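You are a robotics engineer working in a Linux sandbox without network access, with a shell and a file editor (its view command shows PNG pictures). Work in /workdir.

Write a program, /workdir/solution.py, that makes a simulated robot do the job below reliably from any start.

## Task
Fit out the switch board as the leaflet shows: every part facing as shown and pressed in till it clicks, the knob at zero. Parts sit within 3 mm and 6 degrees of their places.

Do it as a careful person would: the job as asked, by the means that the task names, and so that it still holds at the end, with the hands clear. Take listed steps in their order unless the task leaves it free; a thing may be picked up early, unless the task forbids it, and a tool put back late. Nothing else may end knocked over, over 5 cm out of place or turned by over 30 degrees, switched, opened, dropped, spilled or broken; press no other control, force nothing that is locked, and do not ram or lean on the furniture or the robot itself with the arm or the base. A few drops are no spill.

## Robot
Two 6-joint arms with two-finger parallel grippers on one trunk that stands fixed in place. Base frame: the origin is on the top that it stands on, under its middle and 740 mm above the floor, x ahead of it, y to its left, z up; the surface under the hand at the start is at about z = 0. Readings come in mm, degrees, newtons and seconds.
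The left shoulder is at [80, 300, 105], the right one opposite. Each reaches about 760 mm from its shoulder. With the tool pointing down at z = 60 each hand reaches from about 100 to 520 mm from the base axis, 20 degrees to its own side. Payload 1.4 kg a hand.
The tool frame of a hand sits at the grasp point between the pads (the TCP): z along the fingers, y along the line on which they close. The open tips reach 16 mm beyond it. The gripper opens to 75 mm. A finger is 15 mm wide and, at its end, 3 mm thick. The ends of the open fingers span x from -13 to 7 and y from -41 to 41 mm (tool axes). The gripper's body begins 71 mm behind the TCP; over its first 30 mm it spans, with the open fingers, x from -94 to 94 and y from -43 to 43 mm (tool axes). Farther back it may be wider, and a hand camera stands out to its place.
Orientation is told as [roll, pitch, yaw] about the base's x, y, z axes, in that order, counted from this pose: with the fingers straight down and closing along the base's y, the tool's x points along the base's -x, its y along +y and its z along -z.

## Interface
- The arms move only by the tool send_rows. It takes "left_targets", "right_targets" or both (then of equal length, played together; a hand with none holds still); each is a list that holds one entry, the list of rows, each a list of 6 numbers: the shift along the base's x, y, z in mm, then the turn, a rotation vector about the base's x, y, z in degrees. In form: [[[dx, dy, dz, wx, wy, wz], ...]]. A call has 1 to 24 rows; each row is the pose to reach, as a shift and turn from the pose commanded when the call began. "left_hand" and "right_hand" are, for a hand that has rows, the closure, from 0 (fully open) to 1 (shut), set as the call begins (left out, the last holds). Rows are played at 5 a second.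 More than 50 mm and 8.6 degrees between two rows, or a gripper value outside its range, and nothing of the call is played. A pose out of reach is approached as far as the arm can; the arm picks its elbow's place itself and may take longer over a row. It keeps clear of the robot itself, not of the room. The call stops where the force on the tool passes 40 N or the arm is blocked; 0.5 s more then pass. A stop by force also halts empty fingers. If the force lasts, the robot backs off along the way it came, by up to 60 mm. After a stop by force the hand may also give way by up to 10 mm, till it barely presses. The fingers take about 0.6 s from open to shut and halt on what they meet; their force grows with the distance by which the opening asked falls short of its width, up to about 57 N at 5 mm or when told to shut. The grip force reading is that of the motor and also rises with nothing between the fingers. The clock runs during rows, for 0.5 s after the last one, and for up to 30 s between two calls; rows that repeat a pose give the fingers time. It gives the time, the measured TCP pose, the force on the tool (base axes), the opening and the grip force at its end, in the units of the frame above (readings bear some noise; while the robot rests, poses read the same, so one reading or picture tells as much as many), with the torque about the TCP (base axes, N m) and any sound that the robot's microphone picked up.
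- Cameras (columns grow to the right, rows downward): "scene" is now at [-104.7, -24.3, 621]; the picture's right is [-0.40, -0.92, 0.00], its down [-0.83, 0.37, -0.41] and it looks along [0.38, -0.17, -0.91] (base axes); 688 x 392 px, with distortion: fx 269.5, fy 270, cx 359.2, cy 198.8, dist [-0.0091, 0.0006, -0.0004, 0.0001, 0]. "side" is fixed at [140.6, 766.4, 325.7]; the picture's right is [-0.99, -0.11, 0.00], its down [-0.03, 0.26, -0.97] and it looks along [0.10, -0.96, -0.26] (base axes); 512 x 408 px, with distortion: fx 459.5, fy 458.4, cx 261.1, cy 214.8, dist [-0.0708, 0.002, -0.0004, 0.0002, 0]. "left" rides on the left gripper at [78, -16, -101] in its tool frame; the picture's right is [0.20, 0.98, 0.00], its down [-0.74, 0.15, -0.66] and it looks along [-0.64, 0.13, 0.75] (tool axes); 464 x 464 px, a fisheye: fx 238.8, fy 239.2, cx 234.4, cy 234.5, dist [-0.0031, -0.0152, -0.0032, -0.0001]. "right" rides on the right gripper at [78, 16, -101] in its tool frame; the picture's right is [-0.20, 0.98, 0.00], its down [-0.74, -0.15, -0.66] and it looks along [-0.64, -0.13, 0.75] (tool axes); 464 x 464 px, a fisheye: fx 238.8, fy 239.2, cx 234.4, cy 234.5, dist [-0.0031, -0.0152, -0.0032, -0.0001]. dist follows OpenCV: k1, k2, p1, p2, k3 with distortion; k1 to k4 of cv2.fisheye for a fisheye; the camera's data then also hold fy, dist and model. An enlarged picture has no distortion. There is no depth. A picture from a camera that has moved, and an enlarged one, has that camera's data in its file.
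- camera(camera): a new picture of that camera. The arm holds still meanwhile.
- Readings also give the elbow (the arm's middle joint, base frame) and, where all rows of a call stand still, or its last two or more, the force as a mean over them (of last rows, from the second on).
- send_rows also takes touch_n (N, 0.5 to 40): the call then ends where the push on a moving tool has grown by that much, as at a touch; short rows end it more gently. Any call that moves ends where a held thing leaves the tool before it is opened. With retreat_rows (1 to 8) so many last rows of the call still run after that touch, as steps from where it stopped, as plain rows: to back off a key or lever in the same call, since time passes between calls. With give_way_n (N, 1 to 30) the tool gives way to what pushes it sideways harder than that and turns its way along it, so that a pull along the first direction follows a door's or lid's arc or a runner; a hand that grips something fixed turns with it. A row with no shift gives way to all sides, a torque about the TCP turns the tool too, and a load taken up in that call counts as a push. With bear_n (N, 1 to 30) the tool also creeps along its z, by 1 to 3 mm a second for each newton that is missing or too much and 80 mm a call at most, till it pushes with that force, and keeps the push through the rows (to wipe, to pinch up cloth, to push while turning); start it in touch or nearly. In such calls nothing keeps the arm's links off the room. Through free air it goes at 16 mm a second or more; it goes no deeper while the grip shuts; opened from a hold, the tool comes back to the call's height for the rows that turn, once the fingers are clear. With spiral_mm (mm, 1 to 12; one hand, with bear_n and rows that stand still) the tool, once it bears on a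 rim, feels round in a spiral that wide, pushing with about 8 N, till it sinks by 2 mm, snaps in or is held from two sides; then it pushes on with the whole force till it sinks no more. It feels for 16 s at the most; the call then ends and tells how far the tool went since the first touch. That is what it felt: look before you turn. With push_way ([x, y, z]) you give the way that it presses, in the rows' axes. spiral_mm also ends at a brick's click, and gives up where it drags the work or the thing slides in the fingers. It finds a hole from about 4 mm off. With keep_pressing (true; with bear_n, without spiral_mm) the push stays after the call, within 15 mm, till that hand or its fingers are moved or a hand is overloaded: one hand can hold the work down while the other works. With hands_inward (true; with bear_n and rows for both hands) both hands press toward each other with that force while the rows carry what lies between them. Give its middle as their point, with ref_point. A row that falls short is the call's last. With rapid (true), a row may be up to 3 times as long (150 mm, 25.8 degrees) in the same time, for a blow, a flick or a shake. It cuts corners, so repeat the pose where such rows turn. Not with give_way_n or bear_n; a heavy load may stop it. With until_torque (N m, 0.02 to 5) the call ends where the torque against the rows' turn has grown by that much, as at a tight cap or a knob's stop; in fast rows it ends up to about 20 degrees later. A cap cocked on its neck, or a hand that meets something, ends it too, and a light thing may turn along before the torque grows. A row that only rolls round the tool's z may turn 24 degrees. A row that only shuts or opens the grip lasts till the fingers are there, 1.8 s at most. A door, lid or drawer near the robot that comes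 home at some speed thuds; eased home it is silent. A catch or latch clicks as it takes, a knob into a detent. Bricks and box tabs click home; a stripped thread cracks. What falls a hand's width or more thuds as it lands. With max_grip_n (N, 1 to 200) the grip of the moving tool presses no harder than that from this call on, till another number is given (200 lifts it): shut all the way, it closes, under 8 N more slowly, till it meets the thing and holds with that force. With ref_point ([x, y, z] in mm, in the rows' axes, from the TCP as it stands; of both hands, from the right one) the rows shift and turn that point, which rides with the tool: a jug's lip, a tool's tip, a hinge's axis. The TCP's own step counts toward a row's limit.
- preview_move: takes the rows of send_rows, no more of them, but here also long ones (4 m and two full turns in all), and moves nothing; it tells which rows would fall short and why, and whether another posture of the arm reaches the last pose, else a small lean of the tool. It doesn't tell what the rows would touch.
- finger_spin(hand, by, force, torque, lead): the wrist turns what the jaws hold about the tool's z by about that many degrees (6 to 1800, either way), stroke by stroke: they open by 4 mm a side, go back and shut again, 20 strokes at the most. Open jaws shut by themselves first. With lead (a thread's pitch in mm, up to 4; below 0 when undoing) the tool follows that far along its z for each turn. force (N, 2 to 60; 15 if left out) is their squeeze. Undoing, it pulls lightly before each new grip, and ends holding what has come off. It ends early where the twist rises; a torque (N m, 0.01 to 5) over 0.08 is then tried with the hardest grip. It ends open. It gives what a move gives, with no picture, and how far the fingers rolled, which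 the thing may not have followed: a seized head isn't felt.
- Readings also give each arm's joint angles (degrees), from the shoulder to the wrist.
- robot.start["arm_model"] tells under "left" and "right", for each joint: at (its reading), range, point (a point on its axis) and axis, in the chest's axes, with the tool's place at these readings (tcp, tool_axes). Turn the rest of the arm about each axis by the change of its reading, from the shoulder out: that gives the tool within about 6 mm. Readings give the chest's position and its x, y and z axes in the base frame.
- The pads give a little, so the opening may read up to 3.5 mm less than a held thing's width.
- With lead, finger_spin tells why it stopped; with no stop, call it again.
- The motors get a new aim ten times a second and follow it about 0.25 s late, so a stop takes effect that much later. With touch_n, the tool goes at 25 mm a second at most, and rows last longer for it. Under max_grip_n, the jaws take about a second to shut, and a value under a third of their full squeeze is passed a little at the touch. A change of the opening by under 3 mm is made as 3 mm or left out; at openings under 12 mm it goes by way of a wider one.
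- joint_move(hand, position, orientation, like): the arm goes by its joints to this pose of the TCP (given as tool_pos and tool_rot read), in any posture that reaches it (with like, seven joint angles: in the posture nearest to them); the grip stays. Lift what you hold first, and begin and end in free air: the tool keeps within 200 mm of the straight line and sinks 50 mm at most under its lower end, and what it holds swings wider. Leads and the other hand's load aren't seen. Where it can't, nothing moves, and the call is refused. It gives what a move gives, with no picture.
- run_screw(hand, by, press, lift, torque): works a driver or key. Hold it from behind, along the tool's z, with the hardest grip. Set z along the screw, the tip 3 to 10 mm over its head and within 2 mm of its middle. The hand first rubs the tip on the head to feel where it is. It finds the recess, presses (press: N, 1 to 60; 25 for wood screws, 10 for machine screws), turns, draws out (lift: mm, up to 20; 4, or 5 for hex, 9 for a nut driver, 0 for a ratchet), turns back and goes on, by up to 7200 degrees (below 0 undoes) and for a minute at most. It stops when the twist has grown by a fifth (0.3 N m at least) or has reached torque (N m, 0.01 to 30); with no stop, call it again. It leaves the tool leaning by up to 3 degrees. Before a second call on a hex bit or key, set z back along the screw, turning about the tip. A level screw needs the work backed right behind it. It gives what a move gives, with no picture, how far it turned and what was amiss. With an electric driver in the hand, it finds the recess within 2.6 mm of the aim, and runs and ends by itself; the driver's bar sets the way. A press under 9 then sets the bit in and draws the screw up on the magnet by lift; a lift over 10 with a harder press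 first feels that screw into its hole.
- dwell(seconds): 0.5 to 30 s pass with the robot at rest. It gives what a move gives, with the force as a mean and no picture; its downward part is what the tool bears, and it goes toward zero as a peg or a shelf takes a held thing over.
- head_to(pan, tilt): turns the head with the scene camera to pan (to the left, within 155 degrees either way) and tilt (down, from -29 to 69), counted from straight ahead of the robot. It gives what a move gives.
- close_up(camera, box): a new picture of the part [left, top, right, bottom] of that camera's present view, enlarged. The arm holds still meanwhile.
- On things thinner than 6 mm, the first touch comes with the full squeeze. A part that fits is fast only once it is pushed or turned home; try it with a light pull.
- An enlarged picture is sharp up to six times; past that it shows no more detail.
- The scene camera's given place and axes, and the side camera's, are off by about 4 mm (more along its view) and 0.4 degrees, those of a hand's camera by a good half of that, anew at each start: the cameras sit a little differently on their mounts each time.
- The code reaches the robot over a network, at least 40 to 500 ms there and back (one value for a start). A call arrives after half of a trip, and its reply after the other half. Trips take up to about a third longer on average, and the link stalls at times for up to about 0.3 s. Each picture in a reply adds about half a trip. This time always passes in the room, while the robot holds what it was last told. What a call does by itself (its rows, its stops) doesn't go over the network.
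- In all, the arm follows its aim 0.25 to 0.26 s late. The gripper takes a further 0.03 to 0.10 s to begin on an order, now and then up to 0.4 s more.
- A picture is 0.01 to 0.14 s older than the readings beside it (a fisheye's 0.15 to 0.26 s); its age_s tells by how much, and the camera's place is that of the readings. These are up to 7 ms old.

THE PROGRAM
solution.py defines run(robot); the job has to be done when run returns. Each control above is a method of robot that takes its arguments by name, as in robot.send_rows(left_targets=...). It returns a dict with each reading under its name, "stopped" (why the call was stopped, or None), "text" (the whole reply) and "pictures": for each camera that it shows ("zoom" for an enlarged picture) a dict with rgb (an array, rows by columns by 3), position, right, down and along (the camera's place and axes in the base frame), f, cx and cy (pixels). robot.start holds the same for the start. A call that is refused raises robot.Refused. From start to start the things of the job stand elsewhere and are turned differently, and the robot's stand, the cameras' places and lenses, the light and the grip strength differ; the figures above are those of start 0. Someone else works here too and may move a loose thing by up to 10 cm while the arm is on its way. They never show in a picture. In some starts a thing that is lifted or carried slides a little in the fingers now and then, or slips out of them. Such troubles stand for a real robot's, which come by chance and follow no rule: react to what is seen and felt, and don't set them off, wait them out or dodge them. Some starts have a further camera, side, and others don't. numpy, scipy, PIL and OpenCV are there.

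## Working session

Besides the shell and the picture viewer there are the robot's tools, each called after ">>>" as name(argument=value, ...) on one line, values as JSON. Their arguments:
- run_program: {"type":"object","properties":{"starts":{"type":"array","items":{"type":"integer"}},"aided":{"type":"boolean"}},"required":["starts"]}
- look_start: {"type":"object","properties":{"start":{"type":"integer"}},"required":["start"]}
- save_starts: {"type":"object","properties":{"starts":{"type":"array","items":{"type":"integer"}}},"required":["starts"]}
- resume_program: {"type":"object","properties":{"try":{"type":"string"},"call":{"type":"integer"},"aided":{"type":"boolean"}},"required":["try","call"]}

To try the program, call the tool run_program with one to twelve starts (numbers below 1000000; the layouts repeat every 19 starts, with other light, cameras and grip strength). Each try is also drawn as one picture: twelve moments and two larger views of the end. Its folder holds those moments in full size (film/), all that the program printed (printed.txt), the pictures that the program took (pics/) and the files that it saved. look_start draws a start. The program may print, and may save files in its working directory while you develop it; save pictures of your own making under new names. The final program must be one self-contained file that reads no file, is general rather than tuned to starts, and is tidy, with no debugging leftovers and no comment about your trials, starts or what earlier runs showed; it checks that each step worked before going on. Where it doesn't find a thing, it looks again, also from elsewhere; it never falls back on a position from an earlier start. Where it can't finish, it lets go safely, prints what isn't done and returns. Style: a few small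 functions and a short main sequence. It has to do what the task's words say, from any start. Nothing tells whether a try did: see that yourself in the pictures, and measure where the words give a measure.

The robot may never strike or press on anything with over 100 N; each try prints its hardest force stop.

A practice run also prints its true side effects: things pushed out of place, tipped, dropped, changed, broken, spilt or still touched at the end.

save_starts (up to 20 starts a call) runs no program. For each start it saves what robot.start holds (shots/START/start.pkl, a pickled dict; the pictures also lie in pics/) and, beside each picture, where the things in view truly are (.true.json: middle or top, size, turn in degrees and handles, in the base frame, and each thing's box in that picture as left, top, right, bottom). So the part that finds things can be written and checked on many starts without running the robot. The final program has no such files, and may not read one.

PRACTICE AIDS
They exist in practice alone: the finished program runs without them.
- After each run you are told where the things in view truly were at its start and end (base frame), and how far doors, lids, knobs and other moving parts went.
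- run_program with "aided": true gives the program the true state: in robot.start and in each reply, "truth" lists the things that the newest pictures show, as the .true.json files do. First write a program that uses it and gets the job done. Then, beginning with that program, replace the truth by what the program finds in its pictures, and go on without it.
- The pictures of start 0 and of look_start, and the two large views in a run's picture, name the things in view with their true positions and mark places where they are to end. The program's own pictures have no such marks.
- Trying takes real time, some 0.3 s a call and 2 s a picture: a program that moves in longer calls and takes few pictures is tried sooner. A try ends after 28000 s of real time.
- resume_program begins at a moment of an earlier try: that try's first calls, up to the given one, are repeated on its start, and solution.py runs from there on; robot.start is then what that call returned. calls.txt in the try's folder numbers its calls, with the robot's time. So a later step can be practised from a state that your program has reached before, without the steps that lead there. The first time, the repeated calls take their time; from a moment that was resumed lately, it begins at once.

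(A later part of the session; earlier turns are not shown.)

```bash
cd /workdir && cat src/10_geom.py src/20_models.py src/30_fit.py
```

```text
"""Fits out a modular switch board with two arms, guided by the head camera and the hand cameras."""
from collections import Counter, namedtuple
from contextlib import suppress
from functools import lru_cache
from itertools import chain, islice, product

import cv2
import numpy as np
from scipy.spatial import ConvexHull
from scipy.spatial.transform import Rotation


# ---------------------------------------------------------------- poses

def pose(xyz=(0, 0, 0), yaw=0.0, pitch=0.0, roll=0.0):
    T = np.eye(4)
    T[:3, :3] = Rotation.from_euler("xyz", [roll, pitch, yaw], degrees=True).as_matrix()
    T[:3, 3] = xyz
    return T


def shift(x=0.0, y=0.0, z=0.0):
    return pose((x, y, z))


def inv(T):
    return np.linalg.inv(T)


def carry(T, points):
    return np.asarray(points, float) @ T[:3, :3].T + T[:3, 3]


def moved(T, step):
    """T shifted (mm) and turned about its own origin (degrees), both along the outer frame's axes."""
    U = T.copy()
    U[:3, 3] += step[:3]
    U[:3, :3] = Rotation.from_rotvec(step[3:], degrees=True).as_matrix() @ T[:3, :3]
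    return U


def step_to(T, U):
    """The step for which moved(T, step) is U."""
    return np.r_[U[:3, 3] - T[:3, 3], Rotation.from_matrix(U[:3, :3] @ T[:3, :3].T).as_rotvec(degrees=True)]


def parts_of(step, mm, degrees):
    """Into how many parts a step is to be cut so that none is longer than this."""
    return int(max(norm(step[:3]) / mm, norm(step[3:]) / degrees)) + 1


def yaw_of(T):
    return np.degrees(np.arctan2(T[1, 0], T[0, 0]))


def folded(angle, period):
    return (angle + period / 2) % period - period / 2


def lean_of(T):
    return np.degrees(np.arccos(np.clip(T[2, 2], -1, 1)))


def unit(v):
    return v / np.maximum(np.linalg.norm(v, axis=-1, keepdims=True), 1e-9)


def norm(v):
    return float(np.linalg.norm(v))


# ---------------------------------------------------------------- shapes
# A thing's frame: x along the rows, y toward the board's upper edge, z out of its face, origin under its foot.
# A tint is the direction in RGB in which a piece differs from what surrounds it; ANY is any contrast.

LIGHT, DARK, ANY = (0.4, 0.5, 0.77), (-0.58, -0.58, -0.58), (0, 0, 0)
REDDER, YELLOWER, GREENER = (0.85, -0.35, -0.4), (0.65, 0.5, -0.57), (-0.6, -0.3, -0.74)
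BLUER, DARK_BLUE = (0.1, 0.5, 0.86), (-0.85, -0.5, 0)


def oblong(w, l, x=0.0, y=0.0):
    return np.array([[-w, -l], [w, -l], [w, l], [-w, l]]) / 2 + [x, y]


def disc(d, x=0.0, y=0.0, n=24):
    a = np.arange(n) * 2 * np.pi / n
    return np.c_[np.cos(a), np.sin(a)] * d / 2 + [x, y]


def stack(*layers):
    """The corners of a convex body, given as (outline, height) layers."""
    return np.vstack([np.c_[outline, np.full(len(outline), z)] for outline, z in layers])


def block(outline, z0, z1, bevel=0.0):
    inner = outline - bevel * (np.sign(outline - outline.mean(0)) if len(outline) == 4 else unit(outline - outline.mean(0)))
    return stack((outline, z0), (outline, z1 - bevel), (inner, z1))


def ball(width, height, n):
    latitudes = np.linspace(-np.pi / 2, np.pi / 2, 2 * n + 1)
    return stack(*[(disc(width * np.cos(a), n=4 * n), height / 2 * np.sin(a)) for a in latitudes])


def rounded(corners, tool):
    """Corners swept by a disc or a ball."""
    return (corners[:, None] + tool).reshape(-1, corners.shape[1])


class Shape:
    """Convex bodies and flat marks, kept as half spaces that hide things and as rows for points along their edges.

    A row holds the point, the edge's direction, the normals of its two faces, a point inside, and the tint."""

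    def __init__(self, spacing=1.5):
        self.spacing, self.rows, self.bodies = spacing, [], []

    def _edge(self, a, b, n1, n2, inside, tint):
        length = norm(b - a)
        n = max(1, int(length / self.spacing))
        if length > 0.7:
            self.rows += [np.r_[a + (b - a) * (i + 0.5) / n, (b - a) / length, n1, n2, inside, tint] for i in range(n)]

    def body(self, corners, tint=None):
        hull = ConvexHull(corners)
        self.bodies.append((np.unique(hull.equations.round(5), axis=0), corners))
        for i, j in ([] if tint is None else np.argwhere(hull.neighbors > np.arange(len(hull.neighbors))[:, None])):
            n1, n2 = hull.equations[i, :3], hull.equations[hull.neighbors[i, j], :3]
            if n1 @ n2 < 0.9999:
                self._edge(*corners[np.delete(hull.simplices[i], j)], n1, n2, corners.mean(0), tint)
        return self

    def mark(self, outline, z, tint, T=np.eye(4)):
        corners = carry(T, stack((outline, z)))
        for a, b in zip(corners, np.roll(corners, 1, 0)):
            self._edge(a, b, T[:3, 2], -T[:3, 2], corners.mean(0), tint)
        return self

    def done(self):
        """Drops the edges along which two bodies join."""
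        rows = np.array(self.rows).reshape(-1, 6, 3)
        for a, b in ((2, 3), (3, 2)):
            for planes, _ in self.bodies:
                probes = rows[:, 0] + 0.3 * rows[:, a] - 0.1 * rows[:, b]
                is_mark = np.sum(rows[:, a] * rows[:, b], 1) < -0.999
                rows = rows[is_mark | np.any(probes @ planes[:, :3].T + planes[:, 3] > 0, 1)]
        self.rows = rows
        return self

    @property
    def height(self):
        return max(corners[:, 2].max() for _, corners in self.bodies)

    @property
    def radius(self):
        return np.linalg.norm(self.rows[:, 0, :2], axis=1).max()

    @property
    def half_size(self):
        return np.abs(self.rows[:, 0, :2]).max(0)

    def joined(self, other, T):
        """This shape with another fixed to it at pose T."""
        both, rows = Shape(), other.rows @ T[:3, :3].T
        rows[:, [0, 4]] += T[:3, 3]
        rows[:, 5] = other.rows[:, 5]
        both.rows = np.concatenate([self.rows, rows])
        both.bodies = self.bodies + [(planes @ inv(T), carry(T, corners)) for planes, corners in other.bodies]
        return both


PITCH, ROW, BOX_TOP, FACE = 22.5, 34.0, 38.0, 33.0


def box_shape():
    box = Shape(2.5).body(block(oblong(200, 150), 35.1, BOX_TOP), DARK).body(block(oblong(203, 153), 0, 35))
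    box.mark(oblong(200, 150), 35.1, DARK).mark(oblong(60.3, 11.5, 0, 65.95), BOX_TOP, YELLOWER)
    for row, columns in ((1, (-2.5, -1.5, -0.5, 0.5, 2)), (-1, (-2.5, -1.5, -0.5, 1, 2.5))):
        for column in columns:
            box.mark(oblong(20.55 + PITCH * (column % 1 == 0), 40.9, column * PITCH, row * ROW), BOX_TOP, ANY)
    return box


def module_shape(tint, wide=False):
    body, plate = (41.8, 44.25) if wide else (19.35, 21.7)
    shape = Shape().body(stack((oblong(body - 3.15, 37), 0), (oblong(body, 40.15), 3.3), (oblong(body, 40.15), 24.65)), ANY)
    return shape.body(block(oblong(plate, 44.25), 24.65, FACE, 0.05), tint)


def rocker_shape(tint, mark_tint):
    T = pose((0, 0, 36.05), roll=5.6)
    shape = module_shape(tint).body(carry(T, block(oblong(18.5, 38.55), -5, 0, 0.3)), tint)
    return shape.mark(oblong(12.45, 4.5, 0, 14.3), 0.1, mark_tint, T)


def socket_shape():
    socket = module_shape(LIGHT, wide=True)
    for hole in (disc(8.05, 0, 11), disc(6.25, -9.5, -11), disc(6.25, 9.5, -11)):
        socket.mark(hole, FACE, DARK)
    return socket


def regulator_shape():
    regulator = module_shape(BLUER, wide=True).mark(oblong(12.15, 4.05, -13.75, 19.35), FACE, REDDER)
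    return regulator.body(block(disc(7, n=12), FACE, 43, 0.5), DARK)


def cover_shape():
    cover = Shape(2.5).body(block(oblong(220, 21.35), 0, 7.4), ANY)
    for way in (-1, 1):
        for bar in [oblong(220, 27.9, 0, way * 71.25)] + [oblong(41.5, 46.65, way * 89.25, y) for y in (ROW, -ROW)]:
            cover.body(block(bar, 0, 7.4), ANY)
    return cover


def pin(d, length, x=0.0, y=0.0, point=0.05, n=12):
    return stack((disc(d - 2 * point, x, y, n), 0), (disc(d, x, y, n), 0.65), (disc(d, x, y, n), length))


def lamp_shape():
    lamp = Shape().body(rounded(block(oblong(31.85, 33.7), 17.85, 29.25), ball(8.15, 8.15, 3)), ANY)
    lamp.body(ball(32.2, 29.4, 6) + [0, 0, 36.3], LIGHT).mark(disc(31.9, n=32), 33.3, LIGHT)
    for d, x, y in ((7, 0, 11), (4.65, -9.5, -11), (4.65, 9.5, -11)):
        lamp.body(pin(d, 13.8, x, y), ANY)
    return lamp


def knob_shape():
    knob = Shape().body(block(disc(26.7), 0, 5.6), ANY).body(block(disc(26.85), 5.6, 17, 1.45), ANY)
    return knob.mark(oblong(3.15, 11, 0, 6.75), 17, LIGHT)


def tray_shape():
    """Only a tray's rim is kept, since it hides nothing."""
    tray = Shape(4).body(stack(*[(rounded(oblong(223, 233), disc(d, n=16)), z) for d, z in ((19, 0), (23, 17))]), DARK_BLUE)
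    tray.bodies = []
    return tray


def finger_shape(side):
    """One finger in the tool's axes, with its pad at y = 0."""
    sections = [(16, -4, 5.7, 0.3, 2.7), (14.5, -7.7, 5.9, 0.3, 3.3), (-11, -29.4, 5.8, 1, 7.9),
                (-28, -45.5, 6.1, 2.4, 14.6), (-52, -95, 8, 2, 25), (-62, -95, 8, 2, 25)]
    layers = [(np.array([[back, inner], [front, inner], [front, outer], [back, outer]]) * [1, side], z)
              for z, back, front, inner, outer in sections]
    finger = Shape(1.0).body(stack(*layers[:3]), DARK).body(stack(*layers[2:4]), DARK)
    finger.body(stack(*layers[3:5])).body(stack(*layers[4:]))
    finger.rows = [row for row in finger.rows if abs(row[5]) > 0.1 or row[2] > 15]
    return finger


SHAPES = {kind: shape.done() for kind, shape in dict(
    box=box_shape(), tray=tray_shape(), cover=cover_shape(), socket=socket_shape(), regulator=regulator_shape(),
    switch=rocker_shape(LIGHT, (0, -0.7, -0.7)), geyser=rocker_shape(REDDER, (0, 0.7, 0.7)),
    pilot=module_shape(LIGHT).body(block(oblong(13.45, 23.35), FACE, 36.3, 0.5), GREENER),
    fuse=module_shape(YELLOWER).mark(disc(9.65), FACE, DARK), lamp=lamp_shape(), knob=knob_shape(),
    carrier=Shape().body(block(disc(16.9), 14, 30, 0.9), ANY).body(pin(8, 14, point=0.75, n=16), ANY),
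    finger=finger_shape(1), thumb=finger_shape(-1), palm=Shape().body(block(oblong(112, 90, -39), -140, -60))).items()}


class Thing:
    def __init__(self, kind, T, own=None):
        self.kind, self.T, self.own, self.match, self.seen = kind, T, own, 0.0, 0

    def placed(self, T):
        return Thing(self.kind, T, self.own)

    @property
    def shape(self):
        return self.own or SHAPES[self.kind]

    def gap(self, points):
        """How far the nearest of these points lies outside this thing, seen from above."""
        return np.linalg.norm(np.maximum(np.abs(carry(inv(self.T), points)[..., :2]) - self.shape.half_size, 0), axis=-1).min()


# ---------------------------------------------------------------- pictures and edge fitting

class View:
    """A picture with its camera; T is the camera's pose in the world and is refined by fit().

    riders are the things that move with the camera, in its own axes."""

    def __init__(self, picture):
        self.data, self.rgb = picture, np.asarray(picture["rgb"])
        self.smooth = cv2.GaussianBlur(self.rgb.astype(np.float32), (0, 0), 0.7)
        self.T = np.eye(4)
        self.T[:3, :3] = Rotation.from_matrix(np.array([picture[k] for k in ("right", "down", "along")]).T).as_matrix()
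        self.T[:3, 3] = picture["position"]
        self.fisheye = picture.get("model") == "fisheye"
        self.riders = []

    def project(self, points):
        d, (x, y, z) = self.data, np.moveaxis(carry(inv(self.T), points), -1, 0)
        if self.fisheye:
            r = np.hypot(x, y) + 1e-9
            a = np.minimum(np.arctan2(r, z), 1.35)
            scale = a * np.polyval(list(d["dist"])[::-1] + [1], a * a) / r
            x, y = x * scale, y * scale
        else:
            k1, k2, p1, p2, _ = d.get("dist", np.zeros(5))
            x, y = x / np.maximum(z, 1), y / np.maximum(z, 1)
            r2 = np.minimum(x * x + y * y, 4)
            scale = 1 + k1 * r2 + k2 * r2 * r2
            x, y = x * scale + 2 * p1 * x * y + p2 * (r2 + 2 * x * x), y * scale + 2 * p2 * x * y + p1 * (r2 + 2 * y * y)
        return np.stack([d["cx"] + d["f"] * x, d["cy"] + d.get("fy", d["f"]) * y], -1)

    def holds(self, uv, margin=4):
        h, w = self.rgb.shape[:2]
        ok = (uv[..., 0] > margin) & (uv[..., 0] < w - margin) & (uv[..., 1] > margin) & (uv[..., 1] < h - margin)
        return ok & (np.linalg.norm(uv - [self.data["cx"], self.data["cy"]], axis=-1) < 0.52 * w if self.fisheye else True)

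    def colours(self, uv, image=None):
        flat = uv.reshape(len(uv), -1, 2).astype(np.float32)
        found = cv2.remap(self.smooth if image is None else image, flat, None, cv2.INTER_LINEAR, borderMode=cv2.BORDER_REPLICATE)
        return found.reshape(uv.shape[:-1] + (-1,))


def hidden(points, eye, things, margin=-0.15):
    """Which points lie behind a body of one of the things, seen from eye."""
    out = np.zeros(len(points), bool)
    for thing in things:
        p, e = carry(inv(thing.T), points), carry(inv(thing.T), eye)
        rays = unit(p - e)
        for planes, corners in thing.shape.bodies:
            centre = corners.mean(0)
            radius = np.linalg.norm(corners - centre, axis=1).max()
            near = np.flatnonzero(~out & (np.linalg.norm(np.cross(rays, centre - e), axis=1) < radius + 2))
            height, slope = p[near] @ planes[:, :3].T + planes[:, 3] - margin, (e - p[near]) @ planes[:, :3].T
            t = -height / np.where(np.abs(slope) < 1e-9, 1e-9, slope)
            enter, leave = np.where(slope < 0, t, 0).max(1, initial=0), np.where(slope >= 0, t, 1).min(1, initial=1)
            out[near] = enter < leave
    return out


def outline(view, thing, others):
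    """The rows of a thing's shape that lie on a visible outline."""
    rows, eye = thing.shape.rows, carry(inv(thing.T), view.T[:3, 3])
    ray = eye - rows[:, 0]
    rows = rows[(np.sum(ray * rows[:, 2], 1) > 0) != (np.sum(ray * rows[:, 3], 1) > 0)]
    rows = rows[view.holds(view.project(carry(thing.T, rows[:, 0])))]
    rows = rows[~hidden(carry(inv(view.T) @ thing.T, rows[:, 0]), np.zeros(3), view.riders, 1.0)]
    return rows[~hidden(carry(thing.T, rows[:, 0]), view.T[:3, 3], [thing] + [o for o in others if o is not thing])]


def trace(view, T, rows):
    """World points, their pixels, the inward normals there, and pixels along the normal per mm of world shift."""
    points = carry(T, rows[:, 0])
    uv = view.project(points)
    slopes = np.stack([view.project(points + 0.1 * axis) - uv for axis in np.eye(3)], -1) * 10
    along = unit(np.einsum("nij,nj->ni", slopes, rows[:, 1] @ T[:3, :3].T))
    normal = along[:, ::-1] * [1, -1]
    normal *= np.where(np.einsum("ni,nij,nj->n", normal, slopes, carry(T, rows[:, 4]) - points) < 0, -1, 1)[:, None]
    return points, uv, normal, np.einsum("ni,nij->nj", normal, slopes)


def contrast(change, tint):
    """How much a colour change across an edge looks like that edge."""
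    signed = np.sum(change * tint, -1)
    return np.where(np.any(tint != 0, -1), np.maximum(signed, 0), 0.8 * np.linalg.norm(change, axis=-1))


def find_edges(view, uv, normal, tint, reach):
    """For each point, the offset along its normal to the likeliest edge within reach, and that edge's weight."""
    s = np.arange(-reach - 1.5, reach + 1.6, 0.5)
    line = uv[:, None] + s[None, :, None] * normal[:, None]
    along = (normal[:, ::-1] * [1, -1])[:, None]
    profile = sum(view.colours(line + k * along) for k in (-1.3, 0, 1.3)) / 3
    strength = contrast(profile[:, 4:] - profile[:, :-4], tint[:, None])
    relative = strength / (profile[:, 2:-2].mean(-1) + 25)
    peak = (strength[:, 1:-1] >= strength[:, :-2]) & (strength[:, 1:-1] > strength[:, 2:])
    worth = peak * relative[:, 1:-1] ** 2 / (relative[:, 1:-1] ** 2 + 0.12 ** 2)
    best, n = np.argmax(worth * np.exp(-0.5 * (s[3:-3] / (0.7 * reach)) ** 2), 1), np.arange(len(uv))
    a, b, c = strength[n, best], strength[n, best + 1], strength[n, best + 2]
    return s[3:-3][best] + 0.25 * np.clip((a - c) / np.minimum(a - 2 * b + c, -1e-6), -1, 1), worth[n, best]


def fit(view, slack, free, others=(), reaches=(5, 4, 3, 2, 1.5, 1.5), anchors=None):
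    """Refines the camera's pose and those of the free things so that their outlines lie on the picture's edges.

    slack is how far the camera may be off and free maps each thing to its own: 6 numbers in mm and degrees."""
    things = list(free)
    everything = things + [o for o in others if o not in free]
    start = [(anchors or {}).get(t, t.T).copy() for t in [view] + things]
    prior = 1 / np.concatenate([slack] + [free[t] for t in things]) ** 2
    for turn, reach in enumerate(reaches):
        if turn % 2 == 0:
            rows = [outline(view, t, everything) for t in things]
        blocks, found = [], []
        for k, t in enumerate(things):
            t.seen, t.match = len(rows[k]), 0.0
            if t.seen:
                points, uv, normal, slope = trace(view, t.T, rows[k])
                offset, weight = find_edges(view, uv, normal, rows[k][:, 5], reach)
                J = np.zeros((len(uv), len(prior)))
                J[:, :6] = -np.c_[slope, np.radians(np.cross(points - view.T[:3, 3], slope))]
                J[:, 6 * k + 6:6 * k + 12] = np.c_[slope, np.radians(np.cross(points - t.T[:3, 3], slope))]
                blocks.append(J)
                found.append(np.c_[offset, weight])
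                t.match = float(np.mean(weight * np.exp(-0.5 * (offset / 1.0) ** 2)))
        if not blocks:
            return
        J, (offset, weight) = np.vstack(blocks), np.vstack(found).T
        back = np.concatenate([step_to(now, was) for now, was in zip([view.T] + [t.T for t in things], start)])
        step = np.zeros(len(prior))
        for scale in np.array([0.8, 0.5, 0.35, 0.3]) * reach:
            w = weight / (1 + ((offset - J @ step) / scale) ** 2) ** 2 / (0.4 * reach) ** 2
            step = np.linalg.solve(J.T @ (J * w[:, None]) + np.diag(prior), J.T @ (w * offset) + prior * back)
        view.T = moved(view.T, step[:6])
        for k, t in enumerate(things):
            t.T = moved(t.T, step[6 * k + 6:6 * k + 12])


def total_match(things):
    return sum(t.match * t.seen for t in things) / max(sum(t.seen for t in things), 1)


def likely_steps(view, things, others, slack):
    """The steps of the camera, within slack, that bring the things' outlines best onto edges, patch by patch."""
    parts = [(t, outline(view, t, others)) for t in things]
    parts = [(*trace(view, t.T, rows)[:3], rows[:, 5], np.full(len(rows), k)) for k, (t, rows) in enumerate(parts) if len(rows)]
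    if not parts:
        return []
    points, uv, normal, tint, owner = (np.concatenate(p)[::1 + sum(map(len, p)) // 700] for p in zip(*parts))
    patch = np.unique(np.c_[owner, uv // 70], axis=0, return_inverse=True)[1].ravel()
    member = (patch == np.arange(patch.max() + 1)[:, None]).astype(np.float32)
    centres = member @ points / member.sum(1)[:, None]
    nudged = [carry(view.T @ inv(moved(view.T, 0.1 * axis)), centres) for axis in np.eye(6)]
    slopes = np.stack([view.project(p) - view.project(centres) for p in nudged], -1) * 10
    pace = np.clip(2.5 * np.median(np.linalg.norm(slopes * slack, axis=2)) / 18, 1.0, 4.0)
    soft = np.log(cv2.GaussianBlur(view.smooth, (0, 0), 0.6 * pace) + 25)
    spots = uv[:, None] + pace * np.stack(np.meshgrid(*[np.arange(-18, 19)] * 2), -1).reshape(1, -1, 2)
    inner, outer = (view.colours(spots + way * pace * normal[:, None], soft) for way in (1, -1))
    strength = contrast(inner - outer, tint[:, None])
    maps = (member @ (strength / (strength + 0.25))).reshape(-1, 37, 37) / member.sum(1)[:, None, None]
    maps = (maps - maps.mean((1, 2), keepdims=True)).clip(0) ** 2 * member.sum(1)[:, None, None] / len(uv)
    rng = np.random.default_rng(0)
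    swarms = rng.normal(size=(4, 2000, 6)) * np.array([0.5, 1, 1, 1.3])[:, None, None]
    for blur in (2.0, 1.5, 1.0, 0.7, 0.5, 0.5):
        table = np.pad([cv2.GaussianBlur(m, (0, 0), blur) for m in maps], [(0, 0), (1, 1), (1, 1)])
        u, v = np.rint(np.einsum("pij,snj->isnp", slopes * slack / pace, swarms) + 19).astype(int).clip(0, 38)
        score = np.log(table[np.arange(len(maps)), v, u].sum(-1) + 1e-9) - 0.02 * np.sum(swarms ** 2, -1)
        best = np.take_along_axis(swarms, np.argsort(-score)[:, :30, None], 1)
        a, b, c = (best[:, rng.integers(30, size=1000)] for _ in range(3))
        swarms = np.concatenate([best, a + 0.5 * (b - c) + 0.05 * blur * rng.normal(size=a.shape)], 1)
    return best[:, 0] * slack


FIXED = np.full(6, 1e-3)


def locate_camera(view, things, others, slack):
    """Finds the camera's pose from things whose places are known; returns how well they match."""
    start, best, tried = view.T.copy(), (-1.0, view.T.copy()), []
    for step in [np.zeros(6), *likely_steps(view, things, others, slack)]:
        if all(np.abs((step - other) / slack).max() > 0.3 for other in tried):
            tried.append(step)
            view.T = moved(start, step)
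            fit(view, slack, {t: FIXED for t in things}, others, (5, 4, 3, 2), {view: start})
            best = max(best, (total_match(things), view.T.copy()), key=lambda b: b[0])
    view.T = best[1]
    return best[0]


def locate_thing(view, thing, others, slack):
    """Finds a thing near its supposed place, by the step of the camera that would make it match."""
    camera = view.T
    locate_camera(view, [thing], others, slack)
    thing.T, view.T = camera @ inv(view.T) @ thing.T, camera
```

```bash
cd /workdir && cat exp/trace.py show.py summ.sh; ls runs/025_start256; tail -n 130 runs/025_start256/printed.txt | cut -c1-200 | head -140
```

```text
import pickle
np.set_printoptions(precision=2,suppress=True,linewidth=190)
SHOTS=[]; OWN={}
def _th(things): 
    return [(t.kind,t.T,t.own and OWN.setdefault(id(t.own),(t.own,dict(rows=t.own.rows,bodies=t.own.bodies)))[1]) for t in things]
def _jpg(d):
    return dict(d,rgb=cv2.imencode('.jpg',np.asarray(d['rgb']),[cv2.IMWRITE_JPEG_QUALITY,95,cv2.IMWRITE_JPEG_SAMPLING_FACTOR,cv2.IMWRITE_JPEG_SAMPLING_FACTOR_444])[1])
_look,_examine,_select=look,examine,select
def look(hand,things,*a,**k):
    T0=hand.T; v=_look(hand,things,*a,**k); things=[t for t in things if t is not hand.held]
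    print('    #%d look'%len(SHOTS),round(total_match(things),2),step_to(T0,hand.T))
    SHOTS.append(('look',_jpg(v.data),v.T,_th(things),[(t.kind,t.T) for t in v.riders],None)); return v
def examine(hand,things,*a,**k):
    T0,g0=hand.T,hand.grip; v,p=_examine(hand,things,*a,**k); things=[t for t in things if t is not hand.held]
    print('    #%d examine'%len(SHOTS),round(p.match,2),step_to(g0,hand.grip),'cam',step_to(T0,hand.T)[:3],'sq',step_to(squared(p.kind,hand.grip),hand.grip)[[1,3,5]])
    SHOTS.append(('exam',_jpg(v.data),v.T,_th(things),[(t.kind,t.T) for t in v.riders[:3]],(p.kind,v.T@inv(hand.lens.T)@p.T))); return v,p
def select(seen,wanted):
    f=_select(seen,wanted); len(wanted)>3 and print('  SELECT',' '.join('%s:%.2f'%(t.kind[:3],s) for s,t,_ in seen if t in f),'| missing',list(Counter(wanted)-Counter(t.kind for t in f)),
      '| rest',sorted([(round(float(s),2),t.kind) for s,t,_ in seen if all(norm(t.T[:2,3]-o.T[:2,3])>12 for o in f)])[::-1][:3]); return f
_note=Hand.note
def note(self,r):
    _note(self,r); Hand.t=r.get('t',0)
    for l in r.get('text','').split('\n'):
        if l and not l.startswith(('left_','right_','t:','chest','head pan','left joints','right joints','stops so far')): print('   >>',r['t'],l)
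Hand.note=note
def _wrap(cls,name,before=None,after=None):
    f=getattr(cls,name)
    def g(self,*a,**k):
        if before: before(self,*a,**k)
        r=f(self,*a,**k)
        if after: after(self,r,*a,**k)
        return r
    setattr(cls,name,g)
import sys
_wrap(Job,'miss',after=lambda s,r,h,g,t: print('   %s'%sys._getframe(2).f_code.co_name,r,t and (t.kind,round(t.match,2),t.seen)))
_wrap(Job,'fit_part',lambda s,*a: print('PART',*a,'t',Hand.t))
_wrap(Job,'pick',lambda s,p,h,hold: print('  pick',h.side,round(lean_of(hold@DOWN)),round(yaw_of(hold)),p.T[:3,3],'opening',s.opening(p,hold)))
_wrap(Job,'set_down',lambda s,h,T: print('  relay',T[:2,3]))
_wrap(Job,'press',lambda s,*a: s.clicks or print('  press'))
_wrap(Job,'lies_in',after=lambda s,r,h,p,seat: print('   lies',r,step_to(s.box.T@seat,p.T)))
_wrap(Job,'bear_down',after=lambda s,r,h,T,p: print('   clicks',r,h.side,round(lean_of(T@DOWN)),h.force))
_wrap(Job,'survey',after=lambda s,r: print('  SURVEY',Hand.t,' '.join('%s(%.0f,%.0f,%.0f;%.0f)'%(t.kind[:3],*t.T[:3,3],yaw_of(t.T)) for t in s.things)))
_wrap(Hand,'push',after=lambda s,r,T,p,n: n and print('   push',n,r,step_to(s.T,T)[:3],s.force))
_wrap(Hand,'jaws',after=lambda s,r,w: w==0 and s.width>1 and print('   width',s.width))
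_wrap(Hand,'stays_clear',after=lambda s,r,p: r or print('  NOT CLEAR',s.side))
_wrap(Hand,'relax',lambda s: print('   relax',s.force))
_init=Mishap.__init__
def _mi(self,*a): _init(self,*a); print('MISHAP',Hand.t,*a)
Mishap.__init__=_mi
_run=run
def run(robot):
    try: _run(robot)
    finally:
        pickle.dump(SHOTS,open('shots.pkl','wb')); print('END',Hand.t); print(' '*3300+'.')
import sys; sys.path.insert(0,'/workdir')
from dev import *
import core as C, pickle
def thing(a):
    t=C.Thing(a[0],a[1])
    if len(a)>2 and a[2]: t.own=C.Shape(); t.own.__dict__=a[2]
    return t
def shot(s):
    tag,p,T,th,rid,held=s[:6]; p=dict(p,rgb=cv2.imdecode(p['rgb'],1)) if p['rgb'].ndim<3 else p; v=C.View(p); v.T=T; v.riders=[thing(a) for a in rid]
    return v,[thing(a) for a in th]+([thing(held)] if held else [])
if __name__=='__main__':
    S=pickle.load(open(sys.argv[1]+'/shots.pkl','rb'))
    idx=eval(sys.argv[2]) if len(sys.argv)>2 else range(len(S))
    k=float(sys.argv[3]) if len(sys.argv)>3 else 1
    ims=[]
    for i in idx:
        if i>=len(S): break
        v,th=shot(S[i]); im=draw(C,v,th if len(sys.argv)<5 else [],k=k,gamma=.7); cv2.putText(im,f'{i} {S[i][0]}',(3,14),0,.5,(255,255,0)); ims.append(im)
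    tile(ims,max(1,min(len(ims),int(1900//ims[0].shape[1]))),'pics/m1.png')
#!/bin/bash
for d in runs/$1_start*; do echo "== ${d#runs/}: $(grep -E 'MISHAP|>>|clicks 0|NOT CLEAR|Not done|All parts|END|Error|relax' $d/printed.txt | grep -v 'heard: snap' | cut -c1-${2:-110} | sed 's/^ *//' | uniq -c | sed 's/^ *//; s/^1 //' | head -${3:-12} | tr '\n' '|')"; done
calls.txt
film
film.png
pics
printed.txt
shots.pkl
solution.py
    #379 look 0.65 [-0.35  0.15  0.18  0.   -0.    0.08]
    #380 examine 0.82 [ 0.05  0.02 -0.01 -0.07  0.15  0.02] cam [ 0.29 -0.41 -0.4 ] sq [ 0.5  -0.27  0.06]
   insert [-0.06  0.48 -1.34 -0.04 -0.1  -0.2 ] ('box', 0.56, 471)
    #381 look 0.65 [ 0.04  0.87  1.22 -0.05  0.05  0.2 ]
    #382 examine 0.79 [-0.07 -0.02  0.03  0.08 -0.15 -0.06] cam [ 0.37 -0.35 -0.29] sq [ 0.48 -0.18  0.04]
   insert [-0.93  1.04 -7.44  0.72  0.78 -0.12] ('box', 0.55, 491)
    #383 look 0.65 [-0.55  0.66  0.42 -0.21  0.12  0.25]
    #384 examine 0.83 [ 0.09 -0.04 -0.06  0.01  0.18 -0.02] cam [ 0.19 -0.37 -0.62] sq [ 0.44 -0.16  0.04]
   align [-0.78 -0.44  1.16 -0.05 -0.37 -0.05] ('box', 0.55, 460)
    #385 look 0.65 [-0.29  0.29 -0.18 -0.08  0.1   0.1 ]
    #386 examine 0.83 [ 0.04 -0.01 -0.04  0.02  0.03 -0.03] cam [ 0.18 -0.33 -0.36] sq [ 0.43 -0.14  0.03]
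   insert [-0.32 -1.18 -1.69 -0.3  -0.1  -0.06] ('box', 0.54, 461)
    #387 look 0.65 [ 0.02  0.96  1.42  0.01 -0.05  0.23]
    #388 examine 0.83 [-0.    0.02  0.01 -0.05  0.04 -0.01] cam [ 0.31 -0.32 -0.17] sq [ 0.46 -0.18  0.04]
   insert [-0.1  -1.39 -7.62  0.17  0.46 -0.07] ('box', 0.54, 471)
    #389 look 0.65 [-0.4   0.   -0.09 -0.2   0.11  0.18]
    #390 examine 0.83 [-0.02  0.03  0.02 -0.09  0.01  0.  ] cam [ 0.45 -0.55 -0.44] sq [ 0.48 -0.26  0.06]
   align [ 0.77  0.31  0.7   0.13 -0.16  0.08] ('box', 0.55, 485)
    #391 look 0.65 [-0.5  -0.05  0.24 -0.09  0.05  0.12]
    #392 examine 0.82 [ 0.09 -0.02 -0.16  0.07 -0.04 -0.02] cam [ 0.17 -0.35 -0.26] sq [ 0.46 -0.19  0.04]
   insert [ 1.03  0.06 -1.58  0.24 -0.04  0.05] ('box', 0.55, 476)
    #393 look 0.65 [-0.43  0.65  0.81  0.05 -0.13  0.07]
    #394 examine 0.84 [-0.08  0.03  0.15 -0.04  0.08  0.03] cam [ 0.27 -0.25 -0.2 ] sq [ 0.49 -0.23  0.05]
   insert [ 0.99  0.17 -7.48  0.42  0.1   0.04] ('box', 0.55, 480)
    #395 look 0.65 [ 0.05  0.81 -0.05 -0.19  0.19  0.23]
    #396 examine 0.84 [ 0.02 -0.04 -0.04  0.03 -0.04 -0.03] cam [ 0.35 -0.47 -0.4 ] sq [ 0.45 -0.2   0.05]
   align [ 0.14 -1.37 -0.41  0.03 -0.02 -0.11] ('box', 0.53, 484)
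    #397 look 0.65 [-0.43  0.57  0.3  -0.09  0.02  0.15]
    #398 examine 0.83 [-0.04  0.02  0.05 -0.03 -0.02 -0.01] cam [ 0.34 -0.35 -0.3 ] sq [ 0.48 -0.22  0.05]
   align [ 0.51 -0.38  0.02  0.04  0.22  0.21] ('box', 0.54, 494)
    #399 look 0.64 [-0.77  0.03  0.29  0.01  0.02  0.11]
    #400 examine 0.84 [ 0.07 -0.01 -0.03 -0.01  0.17  0.02] cam [ 0.15 -0.37 -0.3 ] sq [ 0.47 -0.23  0.05]
   insert [ 0.51 -0.8  -1.56 -0.12 -0.04  0.18] ('box', 0.55, 470)
    #401 look 0.65 [-0.16  0.3   0.69 -0.07 -0.06  0.07]
    #402 examine 0.83 [-0.   -0.04 -0.02  0.07 -0.04 -0.05] cam [ 0.25 -0.3  -0.14] sq [ 0.43 -0.15  0.04]
   insert [ 0.74 -0.91 -7.6   0.15  0.21  0.13] ('box', 0.55, 474)
    #403 look 0.65 [ 0.03  0.67 -0.19 -0.24  0.22  0.22]
    #404 examine 0.8 [-0.01  0.07  0.04 -0.1   0.04  0.04] cam [ 0.52 -0.62 -0.43] sq [ 0.5  -0.25  0.06]
   align [-2.23  0.43  1.41  0.18 -0.03 -0.05] ('box', 0.55, 478)
    #405 look 0.65 [-0.87  0.6   0.32 -0.01 -0.02  0.19]
    #406 examine 0.83 [ 0.15 -0.04 -0.32  0.04 -0.14  0.  ] cam [ 0.49 -0.44 -0.43] sq [ 0.45 -0.22  0.05]
   align [ 2.8  -0.36  0.49 -0.18  0.08  0.11] ('box', 0.55, 482)
    #407 look 0.65 [-0.16  0.28  0.4  -0.02  0.06  0.16]
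    #408 examine 0.83 [-0.11  0.    0.3   0.05  0.22 -0.02] cam [ 0.32 -0.35 -0.5 ] sq [ 0.45 -0.16  0.04]
   align [-1.16  0.5  -0.09 -0.2  -0.29  0.1 ] ('box', 0.56, 488)
    #409 look 0.64 [-0.84  0.4  -0.2  -0.    0.09  0.15]
    #410 examine 0.82 [-0.08  0.03  0.01 -0.09 -0.25  0.02] cam [ 0.3  -0.47 -0.41] sq [ 0.49 -0.25  0.06]
   insert [-1.16  0.24 -3.65  0.47  0.7   0.02] ('box', 0.55, 504)
    #411 look 0.64 [-0.04  0.43  1.84 -0.08 -0.09  0.12]
    #412 examine 0.79 [ 0.01 -0.02  0.    0.05  0.09 -0.04] cam [ 0.34 -0.39 -0.19] sq [ 0.47 -0.2   0.05]
   insert [-1.33  0.28 -7.44  0.46  0.62 -0.02] ('box', 0.55, 487)
    #413 look 0.65 [-0.42  0.49 -0.   -0.23  0.08  0.27]
    #414 examine 0.82 [-0.03 -0.01  0.01  0.03 -0.05 -0.02] cam [ 0.35 -0.45 -0.46] sq [ 0.46 -0.17  0.04]
   align [ 0.05  0.48  1.57  0.1  -0.36 -0.26] ('box', 0.56, 472)
    #415 look 0.65 [-0.41  0.13 -0.06 -0.09  0.12  0.18]
    #416 examine 0.83 [ 0.04  0.02 -0.01 -0.05  0.11  0.02] cam [ 0.19 -0.33 -0.38] sq [ 0.48 -0.22  0.05]
   insert [ 0.23  0.26 -1.56 -0.03 -0.29 -0.14] ('box', 0.56, 476)
    #417 look 0.64 [-0.14  0.67  1.34 -0.07 -0.09  0.11]
    #418 examine 0.81 [-0.05  0.05  0.04 -0.1  -0.08  0.03] cam [ 0.34 -0.38 -0.26] sq [ 0.53 -0.31  0.07]
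   insert [-1.51  1.62 -7.49  0.94  0.92 -0.09] ('box', 0.55, 500)
    #419 look 0.65 [-0.35  1.02  0.18 -0.1   0.11  0.2 ]
    #420 examine 0.84 [ 0.13 -0.12 -0.07  0.27  0.26 -0.09] cam [ 0.45 -0.54 -0.4 ] sq [ 0.41 -0.04  0.01]
   align [ 0.05 -0.64 -1.12  0.17 -0.33 -0.1 ] ('box', 0.53, 501)
    #421 look 0.65 [-0.3   0.29  0.1  -0.13  0.05  0.24]
    #422 examine 0.79 [-0.06  0.08  0.02 -0.2  -0.15  0.05] cam [ 0.32 -0.41 -0.42] sq [ 0.49 -0.24  0.06]
   insert [-1.32  0.98 -1.38 -0.04  0.35  0.12] ('box', 0.55, 486)
    #423 look 0.64 [-0.29  0.85  1.23  0.07 -0.06  0.2 ]
    #424 examine 0.8 [ 0.01 -0.01 -0.02  0.01  0.   -0.04] cam [ 0.35 -0.35 -0.27] sq [ 0.48 -0.22  0.05]
   insert [-1.2   0.8  -7.45  0.46  0.88  0.05] ('box', 0.55, 495)
    #425 look 0.65 [-0.57  0.26 -0.07 -0.18  0.12  0.18]
    #426 examine 0.82 [-0.04 -0.01 -0.01  0.02 -0.15 -0.04] cam [ 0.45 -0.61 -0.59] sq [ 0.47 -0.19  0.04]
   align [-0.15  0.82  0.12  0.38 -0.03  0.08] ('box', 0.54, 489)
    #427 look 0.64 [-0.79 -0.27  0.17 -0.12  0.1   0.09]
    #428 examine 0.83 [ 0.01  0.05  0.04 -0.1   0.1   0.04] cam [ 0.26 -0.45 -0.44] sq [ 0.53 -0.3   0.07]
   insert [-2.14  2.21 -1.88  0.51  0.67  0.12] ('box', 0.55, 506)
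MISHAP 1119.3 the carrier doesn't go in
the carrier doesn't go in
  relay [284.18 294.32]
    #429 look 0.59 [-1.14  3.13  2.71 -0.08  0.08 -0.12]
    #430 examine 0.9 [-0.05 -0.15 -0.19  0.26 -0.66 -0.1 ] cam [-0.02 -0.26 -0.25] sq [ 0.38 -0.03  0.01]
   approach [  2.4   -4.85 -79.33   1.24   0.97  -0.25] None
    #431 look 0.53 [-0.24  3.63  0.45 -0.11 -0.1  -0.  ]
    #432 examine 0.84 [-0.01 -0.2   0.03  0.5  -0.01 -0.21] cam [ 0.06 -0.   -0.03] sq [ 0.18  0.5  -0.11]
   align [ 0.94 -5.56  0.29  0.36 -0.3  -0.01] None
    #433 look 0.53 [-0.19  0.54  0.14  0.02  0.05  0.04]
    #434 examine 0.86 [ 0.12  0.1  -0.02 -0.27  0.35  0.1 ] cam [0.02 0.   0.05] sq [ 0.28  0.22 -0.05]
   align [-0.62 -1.09 -0.22 -0.51 -0.07 -0.05] None
    #435 look 0.55 [-0.79 -0.3  -0.02  0.23  0.15 -0.04]
  pick left 14 -100 [284.79 295.28   5.41] opening 30.9
    #436 look 0.57 [-0.57 -1.66  1.42 -0.19 -0.09  0.02]
MISHAP 1142.2 the carrier isn't where it was
the carrier isn't where it was
  SELECT tra:0.77 tra:0.84 box:0.62 car:0.50 lam:0.62 kno:0.80 | missing [] | rest [(0.44, 'carrier'), (0.44, 'carrier'), (0.41, 'carrier')]
    #437 look 0.71 [ 4.62  6.   -1.01 -1.64 -2.27  2.03]
    #438 look 0.64 [ 3.45 10.68 -0.11  2.21  3.08 -1.17]
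  SURVEY 1175.6 box(343,32,-0;-90) tra(359,-247,-0;81) tra(362,294,0;90) kno(459,-270,4;-100) lam(283,228,6;-86) car(302,348,6;-90)
  pick left 14 -60 [302.46 347.67   6.  ] opening 26.9
    #439 look 0.68 [-0.09 -9.07 -4.28 -2.33 -0.24 -0.03]
MISHAP 1179.6 the carrier isn't where it was
the carrier isn't where it was
  SELECT tra:0.77 tra:0.85 box:0.62 car:0.50 lam:0.62 kno:0.80 | missing [] | rest [(0.46, 'carrier'), (0.45, 'carrier'), (0.43, 'carrier')]
    #440 look 0.7 [ 4.88  6.21 -1.04 -1.57 -2.41  2.01]
    #441 look 0.65 [ 3.79 10.51 -0.03  2.02  3.18 -1.18]
  SURVEY 1211.7 box(343,32,-0;-90) tra(358,-248,0;80) tra(362,294,0;90) kno(459,-270,4;-100) lam(284,228,6;-86) car(303,348,6;-90)
  pick left 14 -140 [303.36 348.05   6.  ] opening 26.9
    #442 look 0.55 [ 4.37 -8.9  -3.85 -1.54 -0.21 -0.4 ]
MISHAP 1216.7 the carrier isn't where it was
the carrier isn't where it was
  SELECT tra:0.77 tra:0.84 box:0.62 car:0.55 lam:0.62 kno:0.81 | missing [] | rest [(0.45, 'carrier'), (0.43, 'carrier'), (0.42, 'carrier')]
    #443 look 0.69 [ 4.9   6.58 -0.81 -1.59 -2.36  2.03]
    #444 look 0.66 [ 3.47 10.92 -0.09  2.1   3.08 -1.11]
  SURVEY 1249.8 box(343,32,-0;-90) tra(359,-247,-0;81) tra(362,294,0;90) kno(458,-270,4;-100) lam(284,228,6;-86) car(304,348,6;-90)
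  pick left 14 -100 [304.03 347.86   5.97] opening 26.9
    #445 look 0.5 [ 4.66 -9.13 -4.05 -1.48  0.25 -0.9 ]
MISHAP 1253.5 the carrier isn't where it was
the carrier isn't where it was
  SELECT tra:0.85 box:0.63 kno:0.80 lam:0.62 tra:0.77 car:0.54 | missing [] | rest [(0.46, 'carrier'), (0.44, 'carrier'), (0.44, 'carrier')]
    #446 look 0.72 [ 5.83  7.67  0.74 -1.85 -1.94  1.93]
    #447 look 0.65 [ 4.83 11.53  0.04  2.1   3.1  -1.12]
  SURVEY 1284.3 box(343,33,-0;-90) tra(358,-249,-0;81) tra(362,294,-0;90) kno(459,-270,4;-100) lam(284,229,6;-86) car(306,351,6;-90)
  pick left 14 -60 [306.33 351.32   6.  ] opening 26.9
    #448 look 0.69 [  3.26 -10.63  -3.98  -2.07   0.2   -0.51]
   approach [ -5.31  11.01 -68.4    1.83   0.84   0.43] ('carrier', 0.43, 54)
    #449 look 0.69 [ 3.76  1.62  2.83 -0.1   0.48 -0.68]
MISHAP 1291.5 the carrier isn't where it was
the carrier isn't where it was
MISHAP 1294.0 too many setbacks
Not done: carrier, knob, lamp
END 1296.5
                                                                                                                                                                                                        
```

```bash
cd /workdir && grep -n -A22 'PART carrier' runs/025_start256/printed.txt | cut -c1-170; python3 show.py runs/025_start256 "[379,380,381,382]" 2; ls runs/025_start256/pics | tail -3; ls runs/025_start256/film
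```

```text
441:PART carrier -2.5 -1 t 716.4
442-  pick left 14 -120 [284.58 293.53   5.63] opening 34.9
443-    #210 look 0.59 [-0.41 -0.66 -2.31 -0.33  0.39  0.18]
444-   approach [ -0.55   3.72 -71.44   0.76   0.43  -0.64] ('carrier', 0.81, 53)
445-    #211 look 0.55 [ 0.88 -1.3   0.38 -0.11 -0.18 -0.24]
446-   align [-1.21  2.19 -2.05  0.25  0.07 -0.09] ('carrier', 0.69, 60)
447-    #212 look 0.56 [ 0.16  0.24  0.05  0.02  0.03 -0.02]
448-   align [-1.06  1.2  -0.64 -0.04 -0.25 -0.08] ('carrier', 0.69, 60)
449-    #213 look 0.51 [ 0.26 -1.26 -0.38  0.24 -0.04 -0.09]
450-   descend [-1.39  0.4   0.6  -0.31 -0.13 -0.22] ('carrier', 0.69, 62)
451-   width 15.8
452-    #214 examine 0.9 [-1.62  0.35  0.    0.02 -1.92 -0.09] cam [-0.45  0.13 -0.88] sq [ 0.35  0.04 -0.01]
453-    #215 look 0.63 [-2.5  -3.4   2.59  0.42  0.67 -0.07]
454-    #216 examine 0.89 [-0.09  0.01  0.14  0.02  0.02 -0.04] cam [ 0.42 -0.14 -0.38] sq [ 0.37  0.07 -0.01]
455-   approach [  2.74   4.85 -21.58  -0.4   -0.39   0.73] ('box', 0.52, 633)
456-    #217 look 0.62 [-0.94  0.44  2.02  0.41 -0.02  0.25]
457-    #218 examine 0.83 [ 0.26 -0.05 -0.01  0.12  0.87 -0.07] cam [ 0.29 -0.43 -0.05] sq [ 0.32  0.2  -0.04]
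458-   align [ 0.48 -3.27 -2.24 -0.76 -0.49 -0.07] ('box', 0.47, 486)
459-    #219 look 0.63 [-0.81 -0.11  0.02  0.05 -0.07  0.08]
460-    #220 examine 0.83 [-0.08  0.   -0.03  0.   -0.33  0.02] cam [ 0.31 -0.43 -0.38] sq [ 0.32  0.19 -0.04]
461-   align [-0.06 -0.86 -0.7  -0.26  0.76 -0.1 ] ('box', 0.53, 481)
462-    #221 look 0.64 [-1.43 -0.71  0.46  0.03 -0.01 -0.01]
463-    #222 examine 0.79 [ 0.02  0.18  0.02 -0.49  0.09  0.18] cam [ 0.21 -0.53 -0.37] sq [ 0.5  -0.31  0.07]
980_left.png
982_left.json
982_left.png
00_0s.png
01_56s.png
02_105s.png
03_151s.png
04_236s.png
05_324s.png
06_499s.png
07_685s.png
08_848s.png
09_990s.png
10_1184s.png
11_1297s.png
```

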